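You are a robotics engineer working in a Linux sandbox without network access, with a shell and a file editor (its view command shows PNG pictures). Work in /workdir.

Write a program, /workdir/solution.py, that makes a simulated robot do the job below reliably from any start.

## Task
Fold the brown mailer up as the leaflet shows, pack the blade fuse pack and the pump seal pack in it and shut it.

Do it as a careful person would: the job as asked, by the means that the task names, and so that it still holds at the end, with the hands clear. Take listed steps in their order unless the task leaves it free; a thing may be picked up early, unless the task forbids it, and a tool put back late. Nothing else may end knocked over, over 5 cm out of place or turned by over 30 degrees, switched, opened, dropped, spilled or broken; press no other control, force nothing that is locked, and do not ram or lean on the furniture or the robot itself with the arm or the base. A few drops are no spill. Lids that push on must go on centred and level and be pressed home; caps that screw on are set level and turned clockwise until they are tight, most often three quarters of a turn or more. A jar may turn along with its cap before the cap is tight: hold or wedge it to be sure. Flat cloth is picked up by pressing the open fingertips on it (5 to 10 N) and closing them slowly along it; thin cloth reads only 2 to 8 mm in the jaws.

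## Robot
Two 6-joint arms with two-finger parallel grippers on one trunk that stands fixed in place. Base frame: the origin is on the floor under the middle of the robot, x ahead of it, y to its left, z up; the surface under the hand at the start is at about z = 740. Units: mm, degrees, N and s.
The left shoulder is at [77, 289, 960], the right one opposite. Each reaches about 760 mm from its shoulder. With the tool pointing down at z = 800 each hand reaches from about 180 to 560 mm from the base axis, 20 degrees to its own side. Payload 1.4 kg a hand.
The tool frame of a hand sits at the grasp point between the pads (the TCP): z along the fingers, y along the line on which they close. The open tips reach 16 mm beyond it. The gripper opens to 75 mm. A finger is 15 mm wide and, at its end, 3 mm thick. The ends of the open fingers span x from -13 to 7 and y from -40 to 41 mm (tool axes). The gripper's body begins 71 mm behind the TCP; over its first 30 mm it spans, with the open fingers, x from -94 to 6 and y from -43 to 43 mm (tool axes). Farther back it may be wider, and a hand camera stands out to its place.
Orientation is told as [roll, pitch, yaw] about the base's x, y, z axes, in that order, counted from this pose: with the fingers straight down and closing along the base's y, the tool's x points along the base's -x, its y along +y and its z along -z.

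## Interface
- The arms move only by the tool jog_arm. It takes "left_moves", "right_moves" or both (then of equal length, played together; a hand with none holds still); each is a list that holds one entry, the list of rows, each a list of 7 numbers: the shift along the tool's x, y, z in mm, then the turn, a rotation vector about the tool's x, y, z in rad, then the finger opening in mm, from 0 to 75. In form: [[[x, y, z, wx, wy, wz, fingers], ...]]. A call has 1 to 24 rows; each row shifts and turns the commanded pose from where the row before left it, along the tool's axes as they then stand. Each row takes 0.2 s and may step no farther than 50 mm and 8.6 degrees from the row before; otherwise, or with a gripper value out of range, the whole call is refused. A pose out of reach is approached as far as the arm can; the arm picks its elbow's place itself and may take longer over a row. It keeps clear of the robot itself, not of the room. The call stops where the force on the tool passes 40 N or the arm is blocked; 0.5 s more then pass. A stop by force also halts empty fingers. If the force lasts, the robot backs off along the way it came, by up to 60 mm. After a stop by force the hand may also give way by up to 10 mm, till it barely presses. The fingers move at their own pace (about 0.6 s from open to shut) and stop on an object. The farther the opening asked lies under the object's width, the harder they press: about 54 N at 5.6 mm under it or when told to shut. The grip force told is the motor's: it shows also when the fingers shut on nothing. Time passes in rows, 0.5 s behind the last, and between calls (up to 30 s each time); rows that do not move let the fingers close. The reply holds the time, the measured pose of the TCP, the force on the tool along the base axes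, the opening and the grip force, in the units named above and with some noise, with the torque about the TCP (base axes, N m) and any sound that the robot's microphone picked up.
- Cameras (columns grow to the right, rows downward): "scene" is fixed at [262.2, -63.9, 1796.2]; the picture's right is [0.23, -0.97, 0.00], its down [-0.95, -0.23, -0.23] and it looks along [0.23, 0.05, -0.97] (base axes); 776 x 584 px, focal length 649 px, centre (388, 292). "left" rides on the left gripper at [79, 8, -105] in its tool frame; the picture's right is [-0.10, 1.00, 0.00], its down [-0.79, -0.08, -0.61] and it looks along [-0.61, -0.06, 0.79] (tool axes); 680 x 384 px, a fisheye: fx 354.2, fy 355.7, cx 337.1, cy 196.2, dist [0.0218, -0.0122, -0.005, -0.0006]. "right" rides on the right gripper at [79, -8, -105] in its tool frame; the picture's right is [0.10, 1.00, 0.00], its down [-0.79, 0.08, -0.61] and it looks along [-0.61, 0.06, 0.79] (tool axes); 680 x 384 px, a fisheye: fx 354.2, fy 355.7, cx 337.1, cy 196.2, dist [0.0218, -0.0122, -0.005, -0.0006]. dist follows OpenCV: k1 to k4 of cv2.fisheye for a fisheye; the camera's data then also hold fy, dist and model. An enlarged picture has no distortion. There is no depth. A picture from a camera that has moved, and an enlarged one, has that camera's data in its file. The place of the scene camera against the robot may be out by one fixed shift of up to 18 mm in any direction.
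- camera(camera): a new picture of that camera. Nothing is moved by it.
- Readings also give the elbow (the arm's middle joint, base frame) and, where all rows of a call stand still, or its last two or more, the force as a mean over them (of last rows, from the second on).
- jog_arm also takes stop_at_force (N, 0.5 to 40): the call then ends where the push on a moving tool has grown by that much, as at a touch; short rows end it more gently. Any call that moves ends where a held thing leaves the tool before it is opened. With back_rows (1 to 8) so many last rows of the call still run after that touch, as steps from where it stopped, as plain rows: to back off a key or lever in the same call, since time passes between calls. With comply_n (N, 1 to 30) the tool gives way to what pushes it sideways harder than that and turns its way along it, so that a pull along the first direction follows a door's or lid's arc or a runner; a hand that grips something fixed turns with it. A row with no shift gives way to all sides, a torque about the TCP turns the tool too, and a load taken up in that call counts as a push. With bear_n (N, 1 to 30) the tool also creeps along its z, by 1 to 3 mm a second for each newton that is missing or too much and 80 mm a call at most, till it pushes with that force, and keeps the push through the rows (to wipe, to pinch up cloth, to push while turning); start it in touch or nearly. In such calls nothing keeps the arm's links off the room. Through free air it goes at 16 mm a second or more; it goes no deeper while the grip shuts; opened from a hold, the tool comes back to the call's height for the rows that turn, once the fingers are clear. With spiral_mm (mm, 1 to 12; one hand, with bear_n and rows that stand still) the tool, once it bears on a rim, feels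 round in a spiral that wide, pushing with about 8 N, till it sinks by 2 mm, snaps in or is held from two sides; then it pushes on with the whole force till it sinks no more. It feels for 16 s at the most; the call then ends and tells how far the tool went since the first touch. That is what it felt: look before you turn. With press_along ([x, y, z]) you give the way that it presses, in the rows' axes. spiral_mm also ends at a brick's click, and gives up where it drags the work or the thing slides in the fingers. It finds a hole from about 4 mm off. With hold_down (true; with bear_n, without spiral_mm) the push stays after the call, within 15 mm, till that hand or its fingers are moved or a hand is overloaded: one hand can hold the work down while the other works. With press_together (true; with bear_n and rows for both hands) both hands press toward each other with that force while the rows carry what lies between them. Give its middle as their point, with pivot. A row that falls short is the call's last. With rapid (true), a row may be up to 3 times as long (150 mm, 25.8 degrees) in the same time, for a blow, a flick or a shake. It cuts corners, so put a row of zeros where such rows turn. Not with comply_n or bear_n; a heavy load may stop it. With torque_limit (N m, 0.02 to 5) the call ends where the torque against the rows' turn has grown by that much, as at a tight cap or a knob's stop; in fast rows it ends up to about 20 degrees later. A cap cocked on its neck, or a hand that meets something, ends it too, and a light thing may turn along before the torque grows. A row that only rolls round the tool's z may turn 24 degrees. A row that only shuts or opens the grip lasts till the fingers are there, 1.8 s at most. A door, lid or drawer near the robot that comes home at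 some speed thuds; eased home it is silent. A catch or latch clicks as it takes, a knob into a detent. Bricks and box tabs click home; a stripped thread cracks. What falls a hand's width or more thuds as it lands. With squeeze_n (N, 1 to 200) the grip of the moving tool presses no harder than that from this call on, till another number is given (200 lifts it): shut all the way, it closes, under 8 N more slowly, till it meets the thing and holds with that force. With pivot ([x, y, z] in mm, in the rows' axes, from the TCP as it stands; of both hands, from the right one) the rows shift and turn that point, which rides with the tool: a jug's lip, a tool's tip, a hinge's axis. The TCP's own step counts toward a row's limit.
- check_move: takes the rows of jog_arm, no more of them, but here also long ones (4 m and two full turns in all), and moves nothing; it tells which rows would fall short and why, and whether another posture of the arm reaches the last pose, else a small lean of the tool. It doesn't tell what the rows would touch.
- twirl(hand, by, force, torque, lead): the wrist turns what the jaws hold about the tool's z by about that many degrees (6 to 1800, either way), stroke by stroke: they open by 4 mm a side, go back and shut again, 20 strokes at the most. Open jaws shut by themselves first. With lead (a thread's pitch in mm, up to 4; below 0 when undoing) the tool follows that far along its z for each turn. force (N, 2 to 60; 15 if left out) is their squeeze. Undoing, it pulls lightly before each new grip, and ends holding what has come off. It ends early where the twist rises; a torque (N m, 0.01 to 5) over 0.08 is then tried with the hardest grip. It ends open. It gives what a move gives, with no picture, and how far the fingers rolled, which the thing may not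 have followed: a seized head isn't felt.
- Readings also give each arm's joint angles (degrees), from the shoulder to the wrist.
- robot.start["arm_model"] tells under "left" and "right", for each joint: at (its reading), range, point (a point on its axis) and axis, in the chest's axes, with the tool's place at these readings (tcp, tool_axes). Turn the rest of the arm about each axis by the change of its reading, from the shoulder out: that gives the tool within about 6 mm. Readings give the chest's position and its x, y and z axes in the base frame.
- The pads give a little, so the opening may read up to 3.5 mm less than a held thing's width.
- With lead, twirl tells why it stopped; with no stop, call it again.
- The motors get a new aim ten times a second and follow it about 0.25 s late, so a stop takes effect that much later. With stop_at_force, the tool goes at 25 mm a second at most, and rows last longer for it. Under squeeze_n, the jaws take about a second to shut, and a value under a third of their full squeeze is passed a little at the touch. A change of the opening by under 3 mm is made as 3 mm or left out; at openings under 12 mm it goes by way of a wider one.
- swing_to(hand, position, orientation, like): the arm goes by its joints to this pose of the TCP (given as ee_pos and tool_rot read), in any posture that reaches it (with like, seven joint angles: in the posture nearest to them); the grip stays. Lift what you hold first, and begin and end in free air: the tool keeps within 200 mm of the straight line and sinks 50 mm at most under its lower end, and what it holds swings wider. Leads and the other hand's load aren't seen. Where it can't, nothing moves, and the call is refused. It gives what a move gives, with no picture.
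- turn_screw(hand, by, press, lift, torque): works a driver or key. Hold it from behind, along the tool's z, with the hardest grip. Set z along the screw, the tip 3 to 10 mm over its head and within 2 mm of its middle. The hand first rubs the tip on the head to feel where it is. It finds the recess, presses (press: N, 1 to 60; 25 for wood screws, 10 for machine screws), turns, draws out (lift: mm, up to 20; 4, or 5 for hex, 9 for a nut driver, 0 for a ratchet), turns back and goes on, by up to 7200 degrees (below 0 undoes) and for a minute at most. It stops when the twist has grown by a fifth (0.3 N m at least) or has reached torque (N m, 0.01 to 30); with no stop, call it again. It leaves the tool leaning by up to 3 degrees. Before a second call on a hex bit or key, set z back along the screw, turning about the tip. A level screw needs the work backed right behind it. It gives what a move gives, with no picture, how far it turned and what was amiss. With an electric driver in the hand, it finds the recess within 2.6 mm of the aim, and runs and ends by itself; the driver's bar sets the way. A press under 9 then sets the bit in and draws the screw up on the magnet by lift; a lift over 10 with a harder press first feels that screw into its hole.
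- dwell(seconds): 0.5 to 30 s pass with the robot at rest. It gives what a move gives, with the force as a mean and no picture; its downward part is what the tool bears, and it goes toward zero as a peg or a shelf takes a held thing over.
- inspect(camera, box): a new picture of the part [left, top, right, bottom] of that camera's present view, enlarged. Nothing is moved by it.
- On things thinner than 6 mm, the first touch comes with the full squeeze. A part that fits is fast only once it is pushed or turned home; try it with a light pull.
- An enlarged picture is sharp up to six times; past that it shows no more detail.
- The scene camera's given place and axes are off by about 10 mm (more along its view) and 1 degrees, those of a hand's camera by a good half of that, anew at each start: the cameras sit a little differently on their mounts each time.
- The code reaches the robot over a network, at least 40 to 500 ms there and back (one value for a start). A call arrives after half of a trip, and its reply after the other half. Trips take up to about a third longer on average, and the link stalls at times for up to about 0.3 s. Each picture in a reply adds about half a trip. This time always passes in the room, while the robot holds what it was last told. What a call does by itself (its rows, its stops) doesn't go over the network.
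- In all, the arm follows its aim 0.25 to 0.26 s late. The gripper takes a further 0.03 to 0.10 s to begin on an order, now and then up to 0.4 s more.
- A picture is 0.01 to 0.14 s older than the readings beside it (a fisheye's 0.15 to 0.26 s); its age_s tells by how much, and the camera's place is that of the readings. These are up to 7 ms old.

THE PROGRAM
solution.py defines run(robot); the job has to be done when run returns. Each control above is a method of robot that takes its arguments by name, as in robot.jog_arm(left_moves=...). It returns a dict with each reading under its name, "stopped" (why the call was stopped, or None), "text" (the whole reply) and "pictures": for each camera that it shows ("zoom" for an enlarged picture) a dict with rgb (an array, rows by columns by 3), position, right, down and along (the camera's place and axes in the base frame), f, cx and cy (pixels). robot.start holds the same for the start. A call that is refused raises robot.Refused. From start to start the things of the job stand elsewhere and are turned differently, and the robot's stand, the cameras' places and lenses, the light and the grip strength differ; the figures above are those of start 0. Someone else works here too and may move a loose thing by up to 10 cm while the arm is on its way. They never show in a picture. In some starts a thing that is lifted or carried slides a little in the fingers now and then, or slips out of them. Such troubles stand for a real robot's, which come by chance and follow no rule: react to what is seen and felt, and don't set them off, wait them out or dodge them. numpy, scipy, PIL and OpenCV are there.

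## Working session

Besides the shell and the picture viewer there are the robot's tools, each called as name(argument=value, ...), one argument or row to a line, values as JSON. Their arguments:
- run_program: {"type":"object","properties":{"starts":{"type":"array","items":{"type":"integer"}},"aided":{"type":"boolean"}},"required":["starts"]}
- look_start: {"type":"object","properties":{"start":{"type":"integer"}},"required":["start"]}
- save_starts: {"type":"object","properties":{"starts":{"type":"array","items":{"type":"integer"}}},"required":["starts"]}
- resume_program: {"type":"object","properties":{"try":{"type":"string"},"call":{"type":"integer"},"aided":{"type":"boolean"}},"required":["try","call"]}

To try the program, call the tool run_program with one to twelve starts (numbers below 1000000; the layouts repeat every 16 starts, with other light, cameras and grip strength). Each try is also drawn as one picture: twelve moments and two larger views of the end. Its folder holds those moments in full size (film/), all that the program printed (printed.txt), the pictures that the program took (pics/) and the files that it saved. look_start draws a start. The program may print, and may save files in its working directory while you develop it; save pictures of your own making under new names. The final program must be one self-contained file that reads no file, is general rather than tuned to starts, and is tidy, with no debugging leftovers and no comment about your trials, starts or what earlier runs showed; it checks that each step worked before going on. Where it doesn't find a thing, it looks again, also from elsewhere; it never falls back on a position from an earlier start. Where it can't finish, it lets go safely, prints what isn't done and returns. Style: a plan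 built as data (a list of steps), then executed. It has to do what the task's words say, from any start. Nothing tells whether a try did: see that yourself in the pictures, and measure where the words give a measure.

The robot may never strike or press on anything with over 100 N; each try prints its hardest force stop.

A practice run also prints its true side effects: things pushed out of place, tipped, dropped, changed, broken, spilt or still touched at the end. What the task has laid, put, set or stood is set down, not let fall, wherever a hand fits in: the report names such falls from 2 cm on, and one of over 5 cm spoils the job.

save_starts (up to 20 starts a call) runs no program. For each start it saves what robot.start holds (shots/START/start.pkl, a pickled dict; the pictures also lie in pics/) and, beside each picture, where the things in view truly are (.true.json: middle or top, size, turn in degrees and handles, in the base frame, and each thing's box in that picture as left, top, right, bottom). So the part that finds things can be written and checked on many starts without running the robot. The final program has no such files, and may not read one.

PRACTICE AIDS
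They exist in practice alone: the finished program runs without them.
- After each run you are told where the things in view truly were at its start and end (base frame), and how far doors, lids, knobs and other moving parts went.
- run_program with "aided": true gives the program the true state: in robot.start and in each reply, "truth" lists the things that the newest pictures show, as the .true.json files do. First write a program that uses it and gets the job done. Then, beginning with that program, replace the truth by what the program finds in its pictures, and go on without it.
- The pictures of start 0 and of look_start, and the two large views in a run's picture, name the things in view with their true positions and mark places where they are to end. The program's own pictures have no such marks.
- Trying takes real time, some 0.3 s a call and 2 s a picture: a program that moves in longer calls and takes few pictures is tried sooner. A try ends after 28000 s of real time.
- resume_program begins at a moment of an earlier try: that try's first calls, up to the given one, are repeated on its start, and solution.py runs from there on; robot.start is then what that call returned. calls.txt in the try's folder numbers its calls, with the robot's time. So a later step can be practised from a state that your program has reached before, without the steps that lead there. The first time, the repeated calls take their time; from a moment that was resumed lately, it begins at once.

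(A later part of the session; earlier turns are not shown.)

```bash
cd /workdir; sed -n '/^18 roll/,$p' runs/076_start9/log.txt | cut -c1-200 | head -50; echo; sed -n '/^18 roll/,/^20 lift/p' runs/076_start1/log.txt | cut -c1-200; sed -n '/^3 slide/,/^4 cal/p' runs/076_start9/log.txt | cut -c1-220
```

```text
18 roll the right side wall in call 378 t=744
      .380 raise_side r[168 -19 85] e[-1 3 -1] p[-0.4 -0  0.3] g75 | iR=5 tR=5 oR=49 | 363 -7 -93
      .381 raise_side r[148 -21 100] e[-2 1 2] p[-0.7 -0  0.4] g75 | oR=62 | 363 -7 -93
      .382 raise_side r[124 -21 110] e[-1 1 2] p[-0.6 -0.1 0 ] g75 | oR=75 | 363 -7 -93
      .383 raise_side r[101 -22 112] e[-1 0 1] p[-0.5 -0.2 -0.3] g75 | oR=87 | 363 -7 -93
      .384 roll_side r[78 -18 116] e[-5 4 8] p[-2.1 0 -0.6] g75 | iR=12 tR=14 oR=90 eBR=91 | 363 -7 -93
      .385 roll_side r[65 -18 110] e[-5 4 7] p[-1.4 -0.4 -1.9] g75 | tR=28 | 363 -7 -93
      .386 roll_side r[55 -22 92] e[-3 -0 -0] p[-0.5 -0.7 -3.1] g75 | tR=51 | 363 -7 -93
      .387 roll_side r[51 -23 74] e[3 -1 -6] p[0.4 -0.7 -3.4] g75 | iR=26 tR=63 | 363 -7 -93
      .388 roll_side r[48 -25 57] e[5 -3 -7] p[0.3 -0.6 -3 ] g75 | iR=38 tR=71 eBR=94 | 363 -7 -93
      .389 roll_side r[42 -25 48] e[-1 -3 -3] p[-0.1 -0.3 -2.3] g63 | tR=79 oR=88 eBR=91 | 363 -7 -93
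      .390 roll_side r[46 -24 40] e[-2 -2 0] p[-0 -0.1 -1.8] g54 | iR=46 | 363 -7 -93
      .391 roll_side r[57 -23 30] e[1 -1 -0] p[0.2 0.1 -1.5] g44 | iR=62 eBR=89 | 363 -7 -93
      .392 roll_side r[58 -23 29] e[0 -0 -1] p[0 0 -2] g44 |  | 363 -7 -93
      .393 let_go l[49 -55 44] e[1 2 -0] p[-0 0 0] g3 | B=82 | 363 -7 -93
      .395 let_go l[172 -61 131] e[2 9 1] p[-0 0 0] g36 | eFR=92 F=86 | 363 -8 -93
      .396 roll_side r[69 -22 19] e[-6 0 -3] p[0 0 -2] g40 | iR=86 eFR=89 | 367 -1 -95
  >>#397 stopped in row 6 (right hand): the held thing left the tool; the commanded pose is now the measured one
      .400 roll_side r[106 -25 32] e[-5 -0 -5] p[0 0 -2] g23 | iR=110 tR=68 oR=90 | 368 -4 -96
      .403 roll_side r[87 -22 30] e[-7 1 -2] p[1 -0 -7] g20 | iR=112 | 372 6 -97
      .404 roll_side r[81 -22 30] e[-14  1 -2] p[2 -0 -7] g22 |  | 374 11 -98
      .405 roll_side r[81 -23 30] e[-15 -0 -2] p[2.6 0 -7 ] g25 |  | 374 12 -98
      .406 roll_side r[82 -23 29] e[-15 -0 -2] p[2.8 -0 -7 ] g28 | iR=110 tR=70 | 374 12 -98
      .407 roll_side r[83 -23 30] e[-14 -1 -0] p[3 -0 -7] g32 |  | 373 12 -99
      .408 relax |  | 376 14 -98 tilt2
      .410 roll_side r[73 -20 118] e[4 -0 2] p[0 0 0] g60 |  | 377 14 -98
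      .411 see l[193 -31 134] e[-2 -1 -1] p[-0 0 0] g36 r[194 -31 133] e[-1 -1 -2] p[0 0 0] g60 |  | 377 14 -98
   #414 380,25,-96 d3,11,2 q0.85/330 F=86 eBL=91(86) eFR=101(90) eBR=97(90) oR=89 tR=78(69) iR=102(109)
19 lock the right side wall call 414 t=797
      .415 lock_side r[91 -6 73] e[-3 -1 4] p[0 0 0] g44 |  | 377 14 -98
  >>#416 stopped in row 6 (right hand): the force on the tool passed its limit at 49 N (the readings are from after the stop); the commanded pose is now the measured one
      .418 lock_side STOP r[88 -9 66] e[-4 -3 -7] p[0 0 0] g44 |  | 377 14 -98
      .419 release r[83 -6 132] e[-5 3 6] p[0 0 0] g44 | iR=66 tR=44 oR=52 eBR=87 | 377 13 -98
      .420 see l[193 -32 134] e[-2 -2 -1] p[-0 0 0] g36 r[194 -30 135] e[-1 0 0] p[0 0 0] g44 |  | 377 13 -98
   #423 379,23,-96 d2,10,2 q0.83/342 eFR=100(89) eBR=96(87) oR=50(52) tR=61(44) iR=95(66)
      .424 lock_side r[91 -5 76] e[-3 -0 7] p[0 0 0] g44 | iR=70 tR=47 | 377 13 -98
      .425 lock_side r[74 -6 72] e[-17 -1 -2] p[0  0 -26] g44 | iR=72 eFR=124 tR=45 oR=72 eBR=138 F=90 B=92 lid=5 | 377 13 -98
      .426 release r[71 -4 136] e[-3 2 4] p[0 0 0] g44 | iR=66 eFR=94 oR=52 eBR=89 F=85 B=83 | 376 13 -98
      .427 see r[197 -30 136] e[2 0 1] p[0 0 0] g44 |  | 376 13 -98
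   #430 379,24,-96 d3,11,2 q0.86/356 eFR=100(94) eBR=96(89) oR=50 tR=57(45) iR=98(66)
      .431 lock_side r[92 -6 76] e[-2 -1 7] p[0 0 0] g44 | iR=70 tR=48 | 377 13 -98
      .432 lock_side r[77 -6 75] e[-15 -0  1] p[0  0 -26] g44 | eFR=111 tR=46 oR=67 eBR=126 F=87 B=88 | 376 13 -98
      .433 release r[72 -0 138] e[-6 6 2] p[0 0 0] g44 | iR=66 eFR=94 oR=52 eBR=89 F=85 B=83 | 376 13 -98
      .434 see r[196 -30 137] e[1 -0 2] p[0 0 0] g44 |  | 376 13 -98
   #437 379,24,-96 d3,11,2 q0.85/351 eBL=85 eFR=100(94) eBR=96(89) oR=50 tR=53(45) iR=102(66)
FAILED 19 lock the right side wall call 437: could not lock the right side wall | ['eFR=100(89) eBR=96(87) oR=50(52) tR=61(44) iR=95(66)', 'eFR=100(94) eBR=96(89) oR=50 tR=57(45) iR=98(66)', 'eBL=85 e

18 roll the right side wall in call 321 t=735
      .323 raise_side r[169 -20 82] e[0 2 -3] p[-0.4 0  0.3] g75 | tR=5 iR=4 oR=48 | 368 -3 -90
      .324 raise_side r[148 -22 98] e[-2 0 -1] p[-0.7 -0  0.4] g75 | oR=61 | 368 -3 -90
      .325 raise_side r[125 -21 108] e[-0 1 -0] p[-0.6 -0  0.2] g75 | oR=74 | 368 -3 -90
      .326 raise_side r[101 -22 111] e[-1 -0 -0] p[-0.6 -0.1 0.1] g75 | oR=87 | 368 -3 -90
      .327 roll_side r[79 -19 114] e[-4 3 5] p[-2.1 -0 -0.6] g75 | tR=14 iR=12 oR=90 | 368 -3 -90
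      .328 roll_side r[66 -19 106] e[-4 3 4] p[-1.5 -0.3 -1.7] g75 | tR=30 | 368 -3 -90
      .329 roll_side r[54 -19 92] e[-4 3 -1] p[-0.7 -0.6 -2.5] g75 | tR=50 | 368 -3 -90
      .330 roll_side r[49 -19 75] e[1 3 -5] p[0.3 -0.8 -2.8] g75 | tR=59 iR=27 | 368 -3 -90
      .331 roll_side r[47 -23 57] e[4 -1 -7] p[0.4 -1.1 -2.5] g75 | tR=71 iR=36 eBR=92 | 368 -3 -90
      .332 roll_side r[43 -26 46] e[1 -4 -5] p[0.1 -0.9 -1.9] g63 | tR=80 eBR=95 B=82 | 368 -3 -90
      .333 roll_side r[46 -25 38] e[-2 -3 -2] p[0 -0.6 -1.2] g54 | tR=84 iR=43 oR=88 eBR=91 | 368 -3 -90
      .334 roll_side r[57 -24 29] e[0 -2 -2] p[0.2 -0.3 -0.6] g44 | iR=56 | 368 -3 -90
      .335 roll_side r[57 -23 26] e[-0 0 -3] p[0 0 -2] g43 | tR=86 | 368 -3 -90
      .336 let_go l[54 -58 48] e[-1 -1 1] p[-0 0 0] g3 |  | 368 -3 -90
      .338 let_go l[172 -60 133] e[2 10 3] p[-0 0 0] g36 | F=85 | 367 -4 -90
      .339 roll_side r[66 -24 18] e[-9 -2 -4] p[0 0 -2] g38 | iR=78 oR=90 B=84 | 369 4 -91
  >>#340 stopped in row 5 (right hand): the held thing left the tool; the commanded pose is now the measured one
      .343 roll_side r[105 -26 31] e[-6 -1 -6] p[0 0 -2] g23 | tR=68 iR=110 | 371 1 -93
      .346 roll_side r[84 -23 27] e[-8 -0 -6] p[1 0 -7] g20 | tR=71 | 376 12 -94
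      .347 roll_side r[75 -20 27] e[-18  3 -6] p[2 0 -7] g21 | tR=72 iR=108 | 381 21 -95
      .348 roll_side r[76 -21 26] e[-19  1 -5] p[2.6 -0 -7 ] g24 | tR=75 iR=105 | 380 21 -95
      .349 roll_side r[77 -23 27] e[-19 -1 -5] p[2.8 0 -7 ] g27 | tR=77 iR=104 | 380 21 -96
      .350 roll_side r[78 -24 28] e[-18 -1 -3] p[3 0 -7] g30 |  | 379 21 -96
      .351 relax | oL=2 | 382 23 -96 tilt2
      .353 roll_side r[68 -20 117] e[4 0 2] p[0 0 0] g60 | tR=75 | 382 24 -96
      .354 see l[196 -31 134] e[1 -1 -1] p[-0 0 0] g36 r[196 -33 134] e[1 -3 -1] p[0 0 0] g60 |  | 382 24 -96
   #357 379,28,-95 d-3,4,1 q0.88/411 eBL=98(93) oR=89 tR=85(75) iR=96(104)
19 lock the right side wall call 357 t=796
      .358 lock_side r[93 -7 73] e[-2 -2 4] p[0 0 0] g44 |  | 382 24 -96
  >>#359 heard: click, click
      .359 lock_side r[92 -12 71] e[-0 -5 -0] p[0  0 -26] g44 | tR=84 iR=97 F=88 | 382 24 -96
      .360 release r[89 -8 135] e[-3 4 4] p[0 0 0] g44 | tR=87 iR=93 | 382 24 -96
      .361 see l[196 -31 133] e[1 -1 -2] p[-0 0 0] g36 r[198 -32 135] e[3 -2 0] p[0 0 0] g44 |  | 382 24 -96
   #364 379,29,-95 d-3,5,1 q0.92/413 B=88 eBL=101(93) oR=90 tR=90(87) iR=90(93)
20 lift the left side call 364 t=811
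3 slide the blank to the middle call 77 t=122
      .79 drag l[57 -96  6] e[-0 0 6] p[-0 0 0] g0 r[56 95 7] e[-1 -2 7] p[0 0 0] g0 |  | 486 45 -151
      .80 drag l[57 -95  7] e[1 1 3] p[-0 0 -8] g0 r[54 95 8] e[-2 0 4] p[0 0 -8] g0 |  | 486 45 -151
      .81 drag l[-80 -105  7] e[3 -1 2] p[-3.2 -0.2 -8 ] g0 r[191 85  8] e[-3 -0 1] p[3.2 -0.2 -8 ] g0 |  | 389 -3 -153
      .82 drag l[-81 -104  7] e[5 -1 2] p[-3.2 -0.2 -8 ] g0 r[194 85  8] e[-3 -1 1] p[3.2 -0.2 -8 ] g0 |  | 387 -4 -154
      .83 drag l[-82 -104  7] e[6 -1 2] p[-3.2 -0.2 -8 ] g0 r[194 85  8] e[-3 -2 1] p[3.2 -0.2 -8 ] g0 |  | 387 -4 -154
      .84 drag l[62 -81 108] e[10 14 13] p[-0 0 0] g0 r[46 91 105] e[-13 -2 10] p[0 0 0] g0 |  | 387 -4 -154
  !! see:916 left ik -44  wp0 q=[  14.8   75.7   13.8  121.    62.8 -127.2]
  >>#85 left hand out of reach, approached as far as the arm can: row 6 (row 6: joint 4 at its end (1 is at the shoulder); short by 5.0 mm and 1.0 degrees)
      .86 see STOP l[144 -55 122] e[0 0 0] p[-0 0 0] g0 r[148  9 126] e[-47 39 -9] p[0 0 0] g0 |  | 387 -4 -154
   #89 391,7,-152 d4,11,2 q0.93/633
      .90 drag l[77 -80  6] e[-2 -1 6] p[-0 0 0] g0 r[30 82 5] e[-49  3  5] p[0 0 0] g0 |  | 387 -4 -154
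      .91 drag l[78 -79  7] e[1 1 3] p[-0 0 -8] g0 r[28 80 6] e[-2 -2 3] p[0 0 -8] g0 |  | 387 -4 -154
      .92 drag l[-2 -116  6] e[9 -0 1] p[-3.1 -0.7 -8 ] g0 r[26 78 4] e[31 4 1] p[-2.7 -1.6 -8 ] g0 |  | 385 -2 -152
      .93 drag l[-6 -119  5] e[13 -4 -0] p[-3.1 -0.7 -8 ] g0 r[25 77 4] e[61 7 0] p[-2.7 -1.6 -8 ] g0 |  | 385 -2 -152
  >>#94 stopped in row 7 (right hand): the arm was blocked (hand on something outside); the commanded pose is now the measured one
      .96 drag STOP l[-5 -120  4] e[-2 -3 -2] p[-0 0 0] g0 r[27 80 6] e[-1 -1 -2] p[0 0 0] g0 |  | 385 -1 -152
  !! drag:1055 right ik -8  wp3 q=[ 33.2  66.5  35.3  96.5  78.4 -58.8]
  >>#97 right hand out of reach, approached as far as the arm can: row 7 (row 7: joint 4 at its end (1 is at the shoulder); short by 19.0 mm and 0.0 degrees)
      .98 drag STOP l[78 -76 61] e[-3  9 -31] p[-0 0 0] g0 r[50 68 35] e[0 0 0] p[0 0 0] g0 |  | 385 -1 -152
      .99 see l[195 -29 93] e[0  1 -42] p[-0 0 0] g0 r[192 -28 139] e[-3 2 4] p[0 0 0] g0 |  | 385 -1 -152
   #103 388,9,-150 d3,10,2 q0.91/740
      .104 drag l[77 -76 -1] e[-5 -1 -1] p[-0 0 0] g0 r[87 75 6] e[5 -0 6] p[0 0 0] g0 |  | 385 -2 -152
      .105 drag l[77 -75  0] e[-0 1 3] p[-0 0 -8] g0 r[86 76 7] e[-1 1 3] p[0 0 -8] g0 |  | 385 -2 -152
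      .106 drag l[70 -73  3] e[78 36 5] p[-3.1 -0.7 -8 ] g0 r[86 77 6] e[43 -34  1] p[-3  1.1 -8 ] g0 |  | 385 -2 -152
  !! go_home:1126 left chest -5 cmd wp0 body
  >>#107 stopped in row 18 (left hand): the arm was blocked (hand on something outside); the commanded pose is now the measured one
      .109 drag STOP l[-21 -73  8] e[-2 -3 -3] p[-0 0 0] g0 r[46 116  7] e[-0 2 -1] p[0 0 0] g0 |  | 377 -13 -127
      .110 drag l[-5 -107  12] e[1 -1 0] p[-0 0 0] g0 r[41 112  7] e[-2 2 -1] p[0 0 0] g0 |  | 377 -13 -127
      .111 drag l[72 -55 124] e[-2 21 24] p[-0 0 0] g0 r[73 92 106] e[-8 10 10] p[0 0 0] g0 |  | 377 -13 -127
      .112 see l[196 -33 136] e[1 -3 1] p[-0 0 0] g0 r[198 -28 140] e[3 2 5] p[0 0 0] g0 |  | 377 -13 -127
   #115 382,-1,-126 d5,12,1 q0.84/650
      .116 drag l[102 -37  6] e[-4 -2 6] p[-0 0 0] g0 r[111 32  6] e[5 -3 6] p[0 0 0] g0 |  | 377 -13 -127
      .117 drag l[101 -36  7] e[-1 1 3] p[-0 0 -8] g0 r[110 33  7] e[-1 1 3] p[0 0 -8] g0 |  | 377 -13 -127
      .118 drag l[56 -103  6] e[5 0 1] p[-2.4 -2.1 -8 ] g0 r[85 67 7] e[11 -15  2] p[-2.6 1.9 -8 ] g0 |  | 363 -4 -103
      .119 drag l[52 -104  6] e[6 -1 1] p[-2.4 -2.1 -8 ] g0 r[77 76 6] e[14 -22  2] p[-2.6 1.9 -8 ] g0 |  | 365 -5 -100
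      .120 drag l[50 -103  6] e[5 -0 1] p[-2.4 -2.1 -8 ] g0 r[73 82 7] e[13 -22  2] p[-2.6 1.9 -8 ] g0 |  | 367 -5 -98
      .121 drag l[92 -25 111] e[-7 17 17] p[-0 0 0] g0 r[100 52 105] e[-8 13 10] p[0 0 0] g0 |  | 367 -5 -98
      .122 see l[199 -26 136] e[4 4 1] p[-0 0 0] g0 r[198 -31 133] e[3 -1 -2] p[0 0 0] g0 |  | 367 -5 -98
   #125 371,7,-97 d4,12,1 q0.84/623 eFL=-4(0)
      .126 drag l[112 -13  6] e[0 -6 6] p[-0 0 0] g0 r[115  3  6] e[3 -4 6] p[0 0 0] g0 |  | 367 -5 -98
      .127 drag l[111 -12  7] e[-1 0 3] p[-0 0 -8] g0 r[114  4  7] e[-0 1 3] p[0 0 -8] g0 |  | 367 -5 -98
      .128 drag l[101 -29  8] e[3 3 2] p[-1.8 -2.6 -8 ] g0 r[118 10  7] e[-6 -9 2] p[1.5 2.8 -8 ] g0 |  | 366 -8 -96
      .129 drag l[98 -32  7] e[4 4 2] p[-1.8 -2.6 -8 ] g0 r[121 16  7] e[-9 -13  2] p[1.5 2.8 -8 ] g0 |  | 367 -10 -94
      .130 drag l[97 -32  7] e[4 5 2] p[-1.8 -2.6 -8 ] g0 r[121 18  7] e[-11 -15  2] p[1.5 2.8 -8 ] g0 |  | 367 -10 -94
      .131 drag l[100 -1 108] e[-7 16 14] p[-0 0 0] g0 r[109 22 107] e[-6 15 12] p[0 0 0] g0 |  | 368 -10 -94
      .132 see l[195 -30 134] e[-0 -0 -1] p[-0 0 0] g0 r[196 -29 138] e[1 1 3] p[0 0 0] g0 |  | 368 -10 -94
   #135 372,2,-92 d4,12,2 q0.83/613
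4 calibrate the arms there call 135 t=217
```

```bash
cd /workdir; sed -n '/^18 roll/,/^20 lift/p' runs/076_start11/log.txt | cut -c1-200;  sed -n '/^18 roll/,/^20 lift/p' runs/076_start13/log.txt | cut -c1-200; sed -n '/^21 roll/,/^23 pack/p' runs/076_start13/log.txt | cut -c1-200
```

```text
18 roll the right side wall in call 326 t=741
      .328 raise_side r[169 -18 85] e[-0 4 -1] p[-0.4 0  0.3] g74 | oR=50 tR=5 iR=4 | 377 -7 -93
      .329 raise_side r[149 -21 99] e[-1 1 1] p[-0.7 -0  0.4] g74 | oR=62 | 377 -7 -93
      .330 raise_side r[123 -21 108] e[-1 1 0] p[-0.7 -0.1 0.1] g74 | oR=76 | 377 -7 -93
      .331 raise_side r[101 -23 112] e[-2 -1 0] p[-0.6 -0.2 -0.1] g74 | oR=87 | 377 -7 -93
      .332 roll_side r[78 -19 114] e[-5 3 6] p[-2.1 -0 -0.6] g74 | oR=90 eBR=90 tR=15 iR=13 | 377 -7 -93
      .333 roll_side r[65 -19 107] e[-5 3 4] p[-1.4 -0.2 -1.7] g74 | tR=30 | 377 -7 -93
      .334 roll_side r[54 -19 92] e[-4 3 -1] p[-0.4 -0.5 -2.6] g74 | tR=50 | 377 -7 -93
      .335 roll_side r[48 -19 76] e[0 3 -3] p[0.6 -0.8 -2.9] g74 | tR=60 iR=25 | 377 -7 -93
      .336 roll_side r[47 -22 58] e[4 0 -6] p[0.8 -1 -2.7] g74 | tR=66 iR=42 | 377 -7 -93
      .337 roll_side r[45 -24 48] e[2 -2 -4] p[0.4 -1 -2.1] g63 | tR=76 | 377 -7 -93
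      .338 roll_side r[48 -25 37] e[-0 -3 -3] p[0.2 -0.8 -1.6] g54 | oR=88 tR=83 iR=46 | 377 -7 -93
      .339 roll_side r[56 -25 29] e[-0 -3 -2] p[0.2 -0.5 -1 ] g43 | iR=58 B=83 | 377 -7 -93
      .340 roll_side r[56 -26 28] e[0 -0 -1] p[0 0 -2] g43 |  | 377 -7 -93
      .341 let_go l[52 -57 47] e[-1 1 3] p[-0 0 0] g3 |  | 377 -7 -93
      .343 let_go l[172 -59 134] e[2 11 4] p[-0 0 0] g36 | tR=84 F=85 | 376 -7 -93
      .344 roll_side r[67 -20 21] e[-8 2 -1] p[0 0 -2] g40 | tR=78 iR=85 eFR=89 | 384 0 -94
  >>#345 stopped in row 6 (right hand): the held thing left the tool; the commanded pose is now the measured one
      .348 roll_side r[107 -22 34] e[-5 2 -3] p[0 0 -2] g23 | oR=90 tR=69 iR=110 | 386 -5 -95
      .351 roll_side r[90 -19 30] e[-5 2 -2] p[1 0 -7] g20 | iR=112 | 390 1 -96
      .352 roll_side r[85 -19 30] e[-11  2 -2] p[2 0 -7] g22 | tR=73 iR=107 | 393 6 -97
      .353 roll_side r[84 -20 30] e[-13  1 -1] p[2.6 -0 -7 ] g24 | tR=76 iR=104 | 393 6 -98
      .354 roll_side r[85 -21 30] e[-13  0 -0] p[2.8 -0 -7 ] g28 | tR=78 | 393 7 -98
      .355 roll_side r[86 -22 31] e[-13 -1  1] p[3 -0 -7] g30 | iR=101 | 393 7 -98
  >>#356 heard: click, click
      .356 relax |  | 395 9 -99 tilt1
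      .358 roll_side r[76 -19 120] e[4 1 3] p[0 0 0] g60 | B=87 F=87 | 395 11 -99
      .359 see l[194 -32 133] e[-1 -2 -2] p[-0 0 0] g36 r[197 -32 134] e[2 -2 -1] p[0 0 0] g60 |  | 395 11 -99
   #362 385,20,-97 d-10,9,2 q0.92/384 B=85 eFL=96(94) eBL=101(87) oR=89 tR=85(78) iR=96(101)
19 lock the right side wall call 362 t=801
      .363 lock_side r[93 -7 73] e[-2 -2 4] p[0 0 0] g44 |  | 395 11 -99
      .364 lock_side r[90 -10 71] e[-3 -3 -0] p[0  0 -26] g44 | tR=92 iR=88 | 395 11 -99
      .365 release r[86 -7 135] e[-4 3 4] p[0 0 0] g44 |  | 395 11 -99
      .366 see l[194 -32 134] e[-1 -2 -1] p[-0 0 0] g36 r[197 -29 135] e[2 1 -0] p[0 0 0] g44 |  | 395 11 -99
   #369 385,21,-97 d-10,10,2 q0.85/363 eBL=100(87) eFR=90 oR=90 tR=90 iR=90(88)
20 lift the left side call 369 t=816
18 roll the right side wall in call 327 t=744
      .329 raise_side r[168 -21 83] e[-1 1 -3] p[-0.4 0  0.3] g74 | oR=49 tR=5 iR=4 | 369 5 -88
      .330 raise_side r[148 -23 98] e[-2 -1 -0] p[-0.7 -0  0.4] g74 | oR=62 | 369 5 -88
      .331 raise_side r[123 -22 107] e[-1 -0 -1] p[-0.6 0  0.2] g74 | oR=76 | 369 5 -88
      .332 raise_side r[102 -22 111] e[-0 -0 -0] p[-0.5 0.1 0.2] g74 | oR=87 | 369 5 -88
      .333 roll_side r[78 -21 113] e[-5 1 4] p[-2.1 0 -0.6] g74 | oR=90 tR=16 iR=13 | 369 5 -88
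      .334 roll_side r[66 -21 105] e[-4 1 2] p[-1.4 -0.1 -1.6] g75 | tR=32 | 369 5 -88
      .335 roll_side r[55 -21 91] e[-3 1 -2] p[-0.6 -0.2 -2.3] g75 | tR=52 | 369 5 -88
      .336 roll_side r[50 -21 74] e[2 1 -5] p[0.4 -0.3 -2.5] g75 | tR=65 iR=21 | 369 5 -88
      .337 roll_side r[46 -23 59] e[3 -1 -5] p[0.4 -0.4 -2.1] g75 | tR=69 iR=36 | 369 5 -88
      .338 roll_side r[41 -23 49] e[-2 -1 -2] p[0.2 -0.3 -1.6] g63 | tR=73 iR=40 | 369 5 -88
      .339 roll_side r[47 -22 38] e[-2 -0 -2] p[0.3 -0.2 -1.2] g54 | tR=80 iR=46 B=83 | 369 5 -88
      .340 roll_side r[56 -22 29] e[-1 -0 -2] p[0.5 -0.2 -0.6] g44 | tR=84 iR=55 | 369 5 -88
      .341 roll_side r[57 -23 27] e[1 -0 -2] p[0 0 -2] g43 | tR=87 | 369 5 -88
      .342 let_go l[51 -57 46] e[-3 -0 3] p[-0 0 0] g3 |  | 369 5 -88
      .344 let_go l[170 -62 135] e[0 8 5] p[-0 0 0] g36 | F=85 | 369 6 -88
      .345 roll_side r[65 -25 19] e[-10 -3 -4] p[0 0 -2] g39 | tR=90 iR=71 | 368 15 -89
  >>#346 stopped in row 6 (right hand): the held thing left the tool; the commanded pose is now the measured one
      .349 roll_side r[105 -27 32] e[-7 -2 -5] p[0 0 -2] g24 | tR=69 iR=108 eBR=91 | 370 11 -91
      .352 roll_side r[87 -22 27] e[-6 2 -4] p[1 -0 -7] g20 | iR=110 | 376 19 -91
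      .353 roll_side r[82 -23 27] e[-12  1 -3] p[2 -0 -7] g22 |  | 377 24 -92
      .354 roll_side r[83 -24 27] e[-13 -1 -3] p[2.6 0 -7 ] g25 | tR=71 | 377 24 -93
      .355 roll_side r[83 -25 26] e[-13 -1 -3] p[2.8 -0 -7 ] g28 | iR=108 | 376 24 -93
      .356 roll_side r[84 -26 26] e[-13 -2 -2] p[3 -0 -7] g32 | tR=73 | 376 24 -94
      .357 relax | iR=106 | 378 28 -94 tilt1
      .359 roll_side r[71 -22 116] e[3 -0 3] p[0 0 0] g60 | eFR=90 | 379 30 -94
      .360 see l[195 -31 134] e[-0 -1 -1] p[-0 0 0] g36 r[195 -31 133] e[0 -1 -2] p[0 0 0] g60 |  | 379 30 -94
   #363 374,26,-95 d-5,-4,-1 q0.85/362 eBL=97(86) oR=88 tR=88(74) iR=88(106)
19 lock the right side wall call 363 t=804
      .364 lock_side r[93 -7 73] e[-2 -2 4] p[0 0 0] g44 | tR=78 iR=101 | 379 30 -94
  >>#365 heard: click, click
      .365 lock_side r[90 -8 70] e[-3 -1 -1] p[0  0 -26] g44 | tR=94 iR=86 F=88 B=88 | 379 30 -94
      .366 release r[86 -4 134] e[-4 4 4] p[0 0 0] g44 |  | 379 30 -94
      .367 see l[195 -32 134] e[0 -2 -1] p[-0 0 0] g36 r[197 -30 134] e[2 -0 -1] p[0 0 0] g44 |  | 379 30 -94
   #370 374,26,-95 d-5,-4,-1 q0.88/369 B=86 eBL=99(86) oR=90
20 lift the left side call 370 t=819
21 roll the left side wall in call 397 t=873
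      .399 raise_side l[169 -23 85] e[-0 -1 -1] p[-0.4 -0  0.3] g75 | tL=6 iL=5 | 372 3 -89
      .400 raise_side l[150 -24 99] e[-0 -2 1] p[-0.7 -0  0.4] g75 | oL=61 | 372 3 -89
      .401 raise_side l[125 -23 110] e[-0 -1 2] p[-0.8 0.2 0.1] g75 | oL=75 eFL=88 eBL=88 | 372 3 -89
      .402 raise_side l[103 -24 111] e[1 -2 -1] p[-0.8 0.3 -0.2] g75 | oL=86 F=89 | 372 3 -89
      .403 roll_side l[79 -22 115] e[-4 -0 6] p[-2.1 0 -0.6] g75 | oL=90 tL=14 eFL=90 eBL=90 iL=12 | 372 3 -89
      .404 roll_side l[67 -22 108] e[-2 0 6] p[-1.5 0 -1.8] g75 | tL=28 | 372 3 -89
      .405 roll_side l[55 -22 93] e[-3 -0 -0] p[-0.8 -0 -2.8] g75 | tL=50 | 372 3 -89
      .406 roll_side l[52 -23 75] e[3 -1 -4] p[0.1 -0 -3.1] g75 | tL=71 | 372 3 -89
      .407 roll_side l[48 -25 59] e[5 -3 -5] p[0  0.1 -2.9] g75 | tL=91 | 372 3 -89
      .408 roll_side l[42 -25 50] e[-1 -3 -1] p[-0.4 0.3 -2.3] g63 | tL=99 | 372 3 -89
      .409 roll_side l[47 -23 41] e[-2 -1 1] p[-0.4 0.5 -2 ] g54 | iL=21 | 372 3 -89
      .410 roll_side l[58 -22 33] e[1 0 2] p[-0.2 0.7 -1.7] g41 | iL=38 | 372 3 -89
      .411 roll_side l[57 -21 32] e[-1 0 -0] p[-0 0 -2] g43 |  | 372 3 -89
      .412 let_go r[52 -59 46] e[0 2 2] p[0 0 0] g2 |  | 371 3 -89
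      .414 let_go r[172 -60 131] e[2 10 1] p[0 0 0] g36 |  | 371 3 -89
      .415 roll_side l[67 -25 22] e[-8 -3 -1] p[-0 0 -2] g39 | iL=60 | 371 -3 -87
      .416 roll_side l[101 -25 36] e[-10 -1 -1] p[-0 0 -2] g25 | tL=71 iL=102 | 373 -4 -87
      .419 roll_side l[87 -22 32] e[-5 2 -0] p[1 0 -7] g20 | tL=75 iL=105 | 377 -10 -86
      .420 roll_side l[84 -23 32] e[-8 1 -0] p[2 0 -7] g22 | tL=78 iL=103 | 378 -12 -85
      .421 roll_side l[85 -23 31] e[-8 1 0] p[2.6 0 -7 ] g25 |  | 378 -13 -85
  >>#422 heard: click, click
      .422 roll_side l[85 -25 31] e[-9 -1 1] p[2.8 0 -7 ] g28 | tL=80 iL=101 | 378 -13 -84
      .423 relax |  | 381 -20 -84 tilt2
      .425 roll_side l[71 -21 120] e[3 0 2] p[-0 0 0] g60 |  | 381 -21 -84
      .426 see l[196 -31 134] e[1 -1 -1] p[-0 0 0] g60 r[196 -31 134] e[1 -1 -1] p[0 0 0] g36 |  | 381 -21 -84
   #429 377,-24,-85 d-4,-3,-1 q0.83/336 eFL=82(90) oL=90 tL=82(80) iL=96(100)
22 lock the left side wall call 429 t=928
      .430 lock_side l[93 -8 73] e[-1 -3 4] p[-0 0 0] g44 |  | 381 -21 -84
      .431 lock_side l[93 -14 71] e[-0 -5 -0] p[-0  0 -26] g43 | tL=95 iL=86 | 381 -21 -84
      .432 release l[90 -9 136] e[-4 5 6] p[-0 0 0] g44 |  | 381 -21 -84
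      .433 see l[197 -31 136] e[2 -1 1] p[-0 0 0] g44 r[196 -32 134] e[1 -2 -1] p[0 0 0] g36 |  | 381 -21 -84
   #436 376,-25,-85 d-5,-4,-1 q0.86/322 eFL=90 oL=90 tL=90(95) iL=90(86)
23 pack the blade fuse pack call 436 t=943
```

```bash
cd /workdir; grep -h 'click' runs/07*/log.txt | sed 's/#[0-9]*//' | sort | uniq -c; grep -v '^      \.' runs/076_start8/log.txt | cut -c1-200 | head -60; grep -B8 -A12 '>>#217' runs/076_start8/log.txt | cut -c1-200
```

```text
     14   >> heard: click, click
0 find the blank call 0 t=0
  !! survey:950 left ik 3  wp0 q=[ 11.   48.7  55.1  85.   77.2 -12. ]
   cal [8, 7] 0.64
   #41 463,77,-58 d-5,5,0 q0.74/472
1 clear the blade fuse pack away call 44 t=70
2 clear the pump seal pack away call 45 t=70
3 slide the blank to the middle call 62 t=98
  !! see:916 right ik -2  wp0 q=[   7.    48.3   60.7   90.5   54.4 -106.4]
  >>#70 right hand out of reach, approached as far as the arm can: row 5 (row 5: joint 4 at its end (1 is at the shoulder); short by 4.0 mm and 1.0 degrees)
   #74 371,10,-55 d-7,3,1 q0.86/652
   #84 373,-6,-85 d-5,3,0 q0.76/558
   #94 369,1,-90 d-5,5,0 q0.74/549 eBL=-5(0) wL=-4(0)
4 calibrate the arms there call 94 t=146
  !! survey:950 left ik 2  wp0 q=[27.6 54.7 44.1 86.  75.2  5. ]
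  !! survey:950 right ik 2  wp0 q=[27.6 54.7 44.1 86.  75.2  5. ]
   cal [8, 8] 0.73
   #136 367,-2,-90 d-7,2,0 q0.89/519
5 square the blank call 136 t=218
6 lift the front and back walls call 136 t=218
   #141 369,-1,-90 d-5,3,-0 q0.91/400
   #176 363,-6,-89 d-5,2,-0 q0.79/503 F=64 B=46 eBL=-1
7 fold the back wall up call 176 t=305
   #180 364,-9,-90 d-6,2,0 q0.90/337
   #187 364,-9,-90 d-5,2,0 q0.93/258 B=83
8 fold the front wall up call 187 t=349
   #194 364,-8,-90 d-6,3,0 q0.96/229 F=87 lid=4
9 fold the right back ear in call 194 t=386
   #211 363,-9,-90 d-5,2,-0 q0.95/312 B=72 eBR=86
10 fold the right front ear in call 211 t=431
  >>#217 stopped in row 2 (right hand): the force on the tool passed its limit at 46 N (the readings are from after the stop); the commanded pose is now the measured one
   #225 376,-10,-87 d-5,2,-0 q0.93/313 eFR=1
  !! fold_ear:1341 right ik -0  wp5 q=[  -1.5   13.4  132.3   32.9   40.  -118.1]
  >>#239 right hand out of reach, approached as far as the arm can: row 11 (row 11: joint 6 at its end (1 is at the shoulder); short by 7.0 mm and 0.0 degrees)
   #243 375,-10,-87 d-5,2,-0 q0.95/328 F=78 eFR=92
11 straighten the back wall call 243 t=513
   #252 375,-9,-87 d-5,3,-0 q0.92/274 B=81
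12 straighten the front wall call 252 t=527
   #260 374,-9,-87 d-6,3,0 q0.94/261 F=87 oL=-4(0)
13 fold the left back ear in call 260 t=537
   #265 375,-10,-87 d-5,2,-0 q0.86/399
   #269 376,-10,-87 d-5,0,-0 q0.90/301 eFR=99(92) eBR=93(85)
   #286 376,-10,-87 d-5,-0,-0 q0.93/319 B=72 eBL=87(89) wL=-0 eFR=99(92) eBR=93(85)
14 fold the left front ear in call 286 t=592
   #303 377,-10,-87 d-4,1,-0 q0.95/327 F=78 eFL=92 eBR=94(85)
15 straighten the back wall call 303 t=633
   #312 376,-11,-87 d-5,-0,-0 q0.95/287 B=81 eBR=93(85)
16 straighten the front wall call 312 t=647
   #320 376,-11,-87 d-5,-0,-0 q0.93/276 F=87 eBR=93(85)
17 lift the right side call 320 t=657
   #325 376,-10,-87 d-5,1,-0 q0.86/394 eFR=94 eBR=88(85)
   #330 372,-9,-87 d-6,2,0 q0.82/249 F=91 eBL=100(89)
   #350 372,-7,-87 d-6,3,0 q0.74/226 eFL=101(93) eBL=104(89) eBR=83 oR=35
18 roll the right side wall in call 350 t=706
  >>#369 stopped in row 6 (right hand): the held thing left the tool; the commanded pose is now the measured one
   #386 385,15,-93 d-4,0,0 q0.86/354 F=86 eFL=95(93) eBL=100(89) eBR=83(90) oR=89 tR=83(75) iR=97(104)
19 lock the right side wall call 386 t=756
  >>#388 heard: click, click
   #393 383,17,-93 d-6,2,-0 q0.83/344 B=87 eBL=94(89) eBR=90 oR=90 tR=90(94) iR=90(86)
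20 lift the left side call 393 t=769
   #400 364,-2,-90 d-5,1,0 tilt1 q0.76/211 lid=9(6) eFL=91
      .209 see r[195 -31 135] e[0 -1 -0] p[0 0 0] g0 |  | 368 -11 -90
   #211 363,-9,-90 d-5,2,-0 q0.95/312 B=72 eBR=86
10 fold the right front ear in call 211 t=431
      .212 fold_ear r[140 -88  4] e[9 -11 -8] p[0 0 0] g0 |  | 368 -11 -90
      .213 fold_ear r[140 -87  4] e[10 -23 -9] p[-0.2 0  0 ] g0 |  | 368 -11 -90
      .214 fold_ear r[142 -87  3] e[11 -34 -11] p[-1  2.5 0.8] g0 |  | 368 -11 -90
      .215 fold_ear r[142 -87  3] e[14 -43 -13] p[-1.3 2.8 0.8] g0 |  | 368 -11 -90
      .216 fold_ear r[141 -86  3] e[19 -52 -14] p[-1.5 2.6 0.7] g0 |  | 368 -11 -90
  >>#217 stopped in row 2 (right hand): the force on the tool passed its limit at 46 N (the readings are from after the stop); the commanded pose is now the measured one
      .219 restart |  | 368 -11 -90
      .220 fold_ear STOP r[137 -78  5] e[-1 2 1] p[0 0 0] g0 |  | 368 -11 -90
      .222 fold_ear r[186 -12 94] e[3 15 6] p[0 0 0] g0 |  | 381 -12 -87
      .223 see r[193 -30 133] e[-2 -0 -2] p[0 0 0] g0 |  | 381 -12 -87
   #225 376,-10,-87 d-5,2,-0 q0.93/313 eFR=1
      .226 fold_ear r[134 -86  7] e[3 -9 -6] p[0 0 0] g0 |  | 381 -12 -87
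      .227 fold_ear r[128 -61 13] e[-2 3 -1] p[-0.2 0  0 ] g0 | eFR=2 | 381 -12 -87
      .228 fold_ear r[132 -53 14] e[1 1 -1] p[-0.1 0.5 0.1] g0 | eFR=14 | 381 -12 -87
      .229 fold_ear r[130 -44 13] e[2 -1 -2] p[-0.6 0.6 0.2] g0 | F=86 eFR=26 | 381 -12 -87
      .230 fold_ear r[124 -35 14] e[2 -1 -3] p[-1  0.5 0.4] g0 | eFR=44 | 381 -12 -87
      .231 fold_ear r[114 -28 17] e[0 -0 -1] p[-1.4 0.3 0.6] g0 | eFR=67 | 381 -12 -87 tilt1
      .232 fold_ear r[102 -18 21] e[-2 6 3] p[-1.6 -0.1 0.6] g0 | eFR=89 | 381 -12 -87
```

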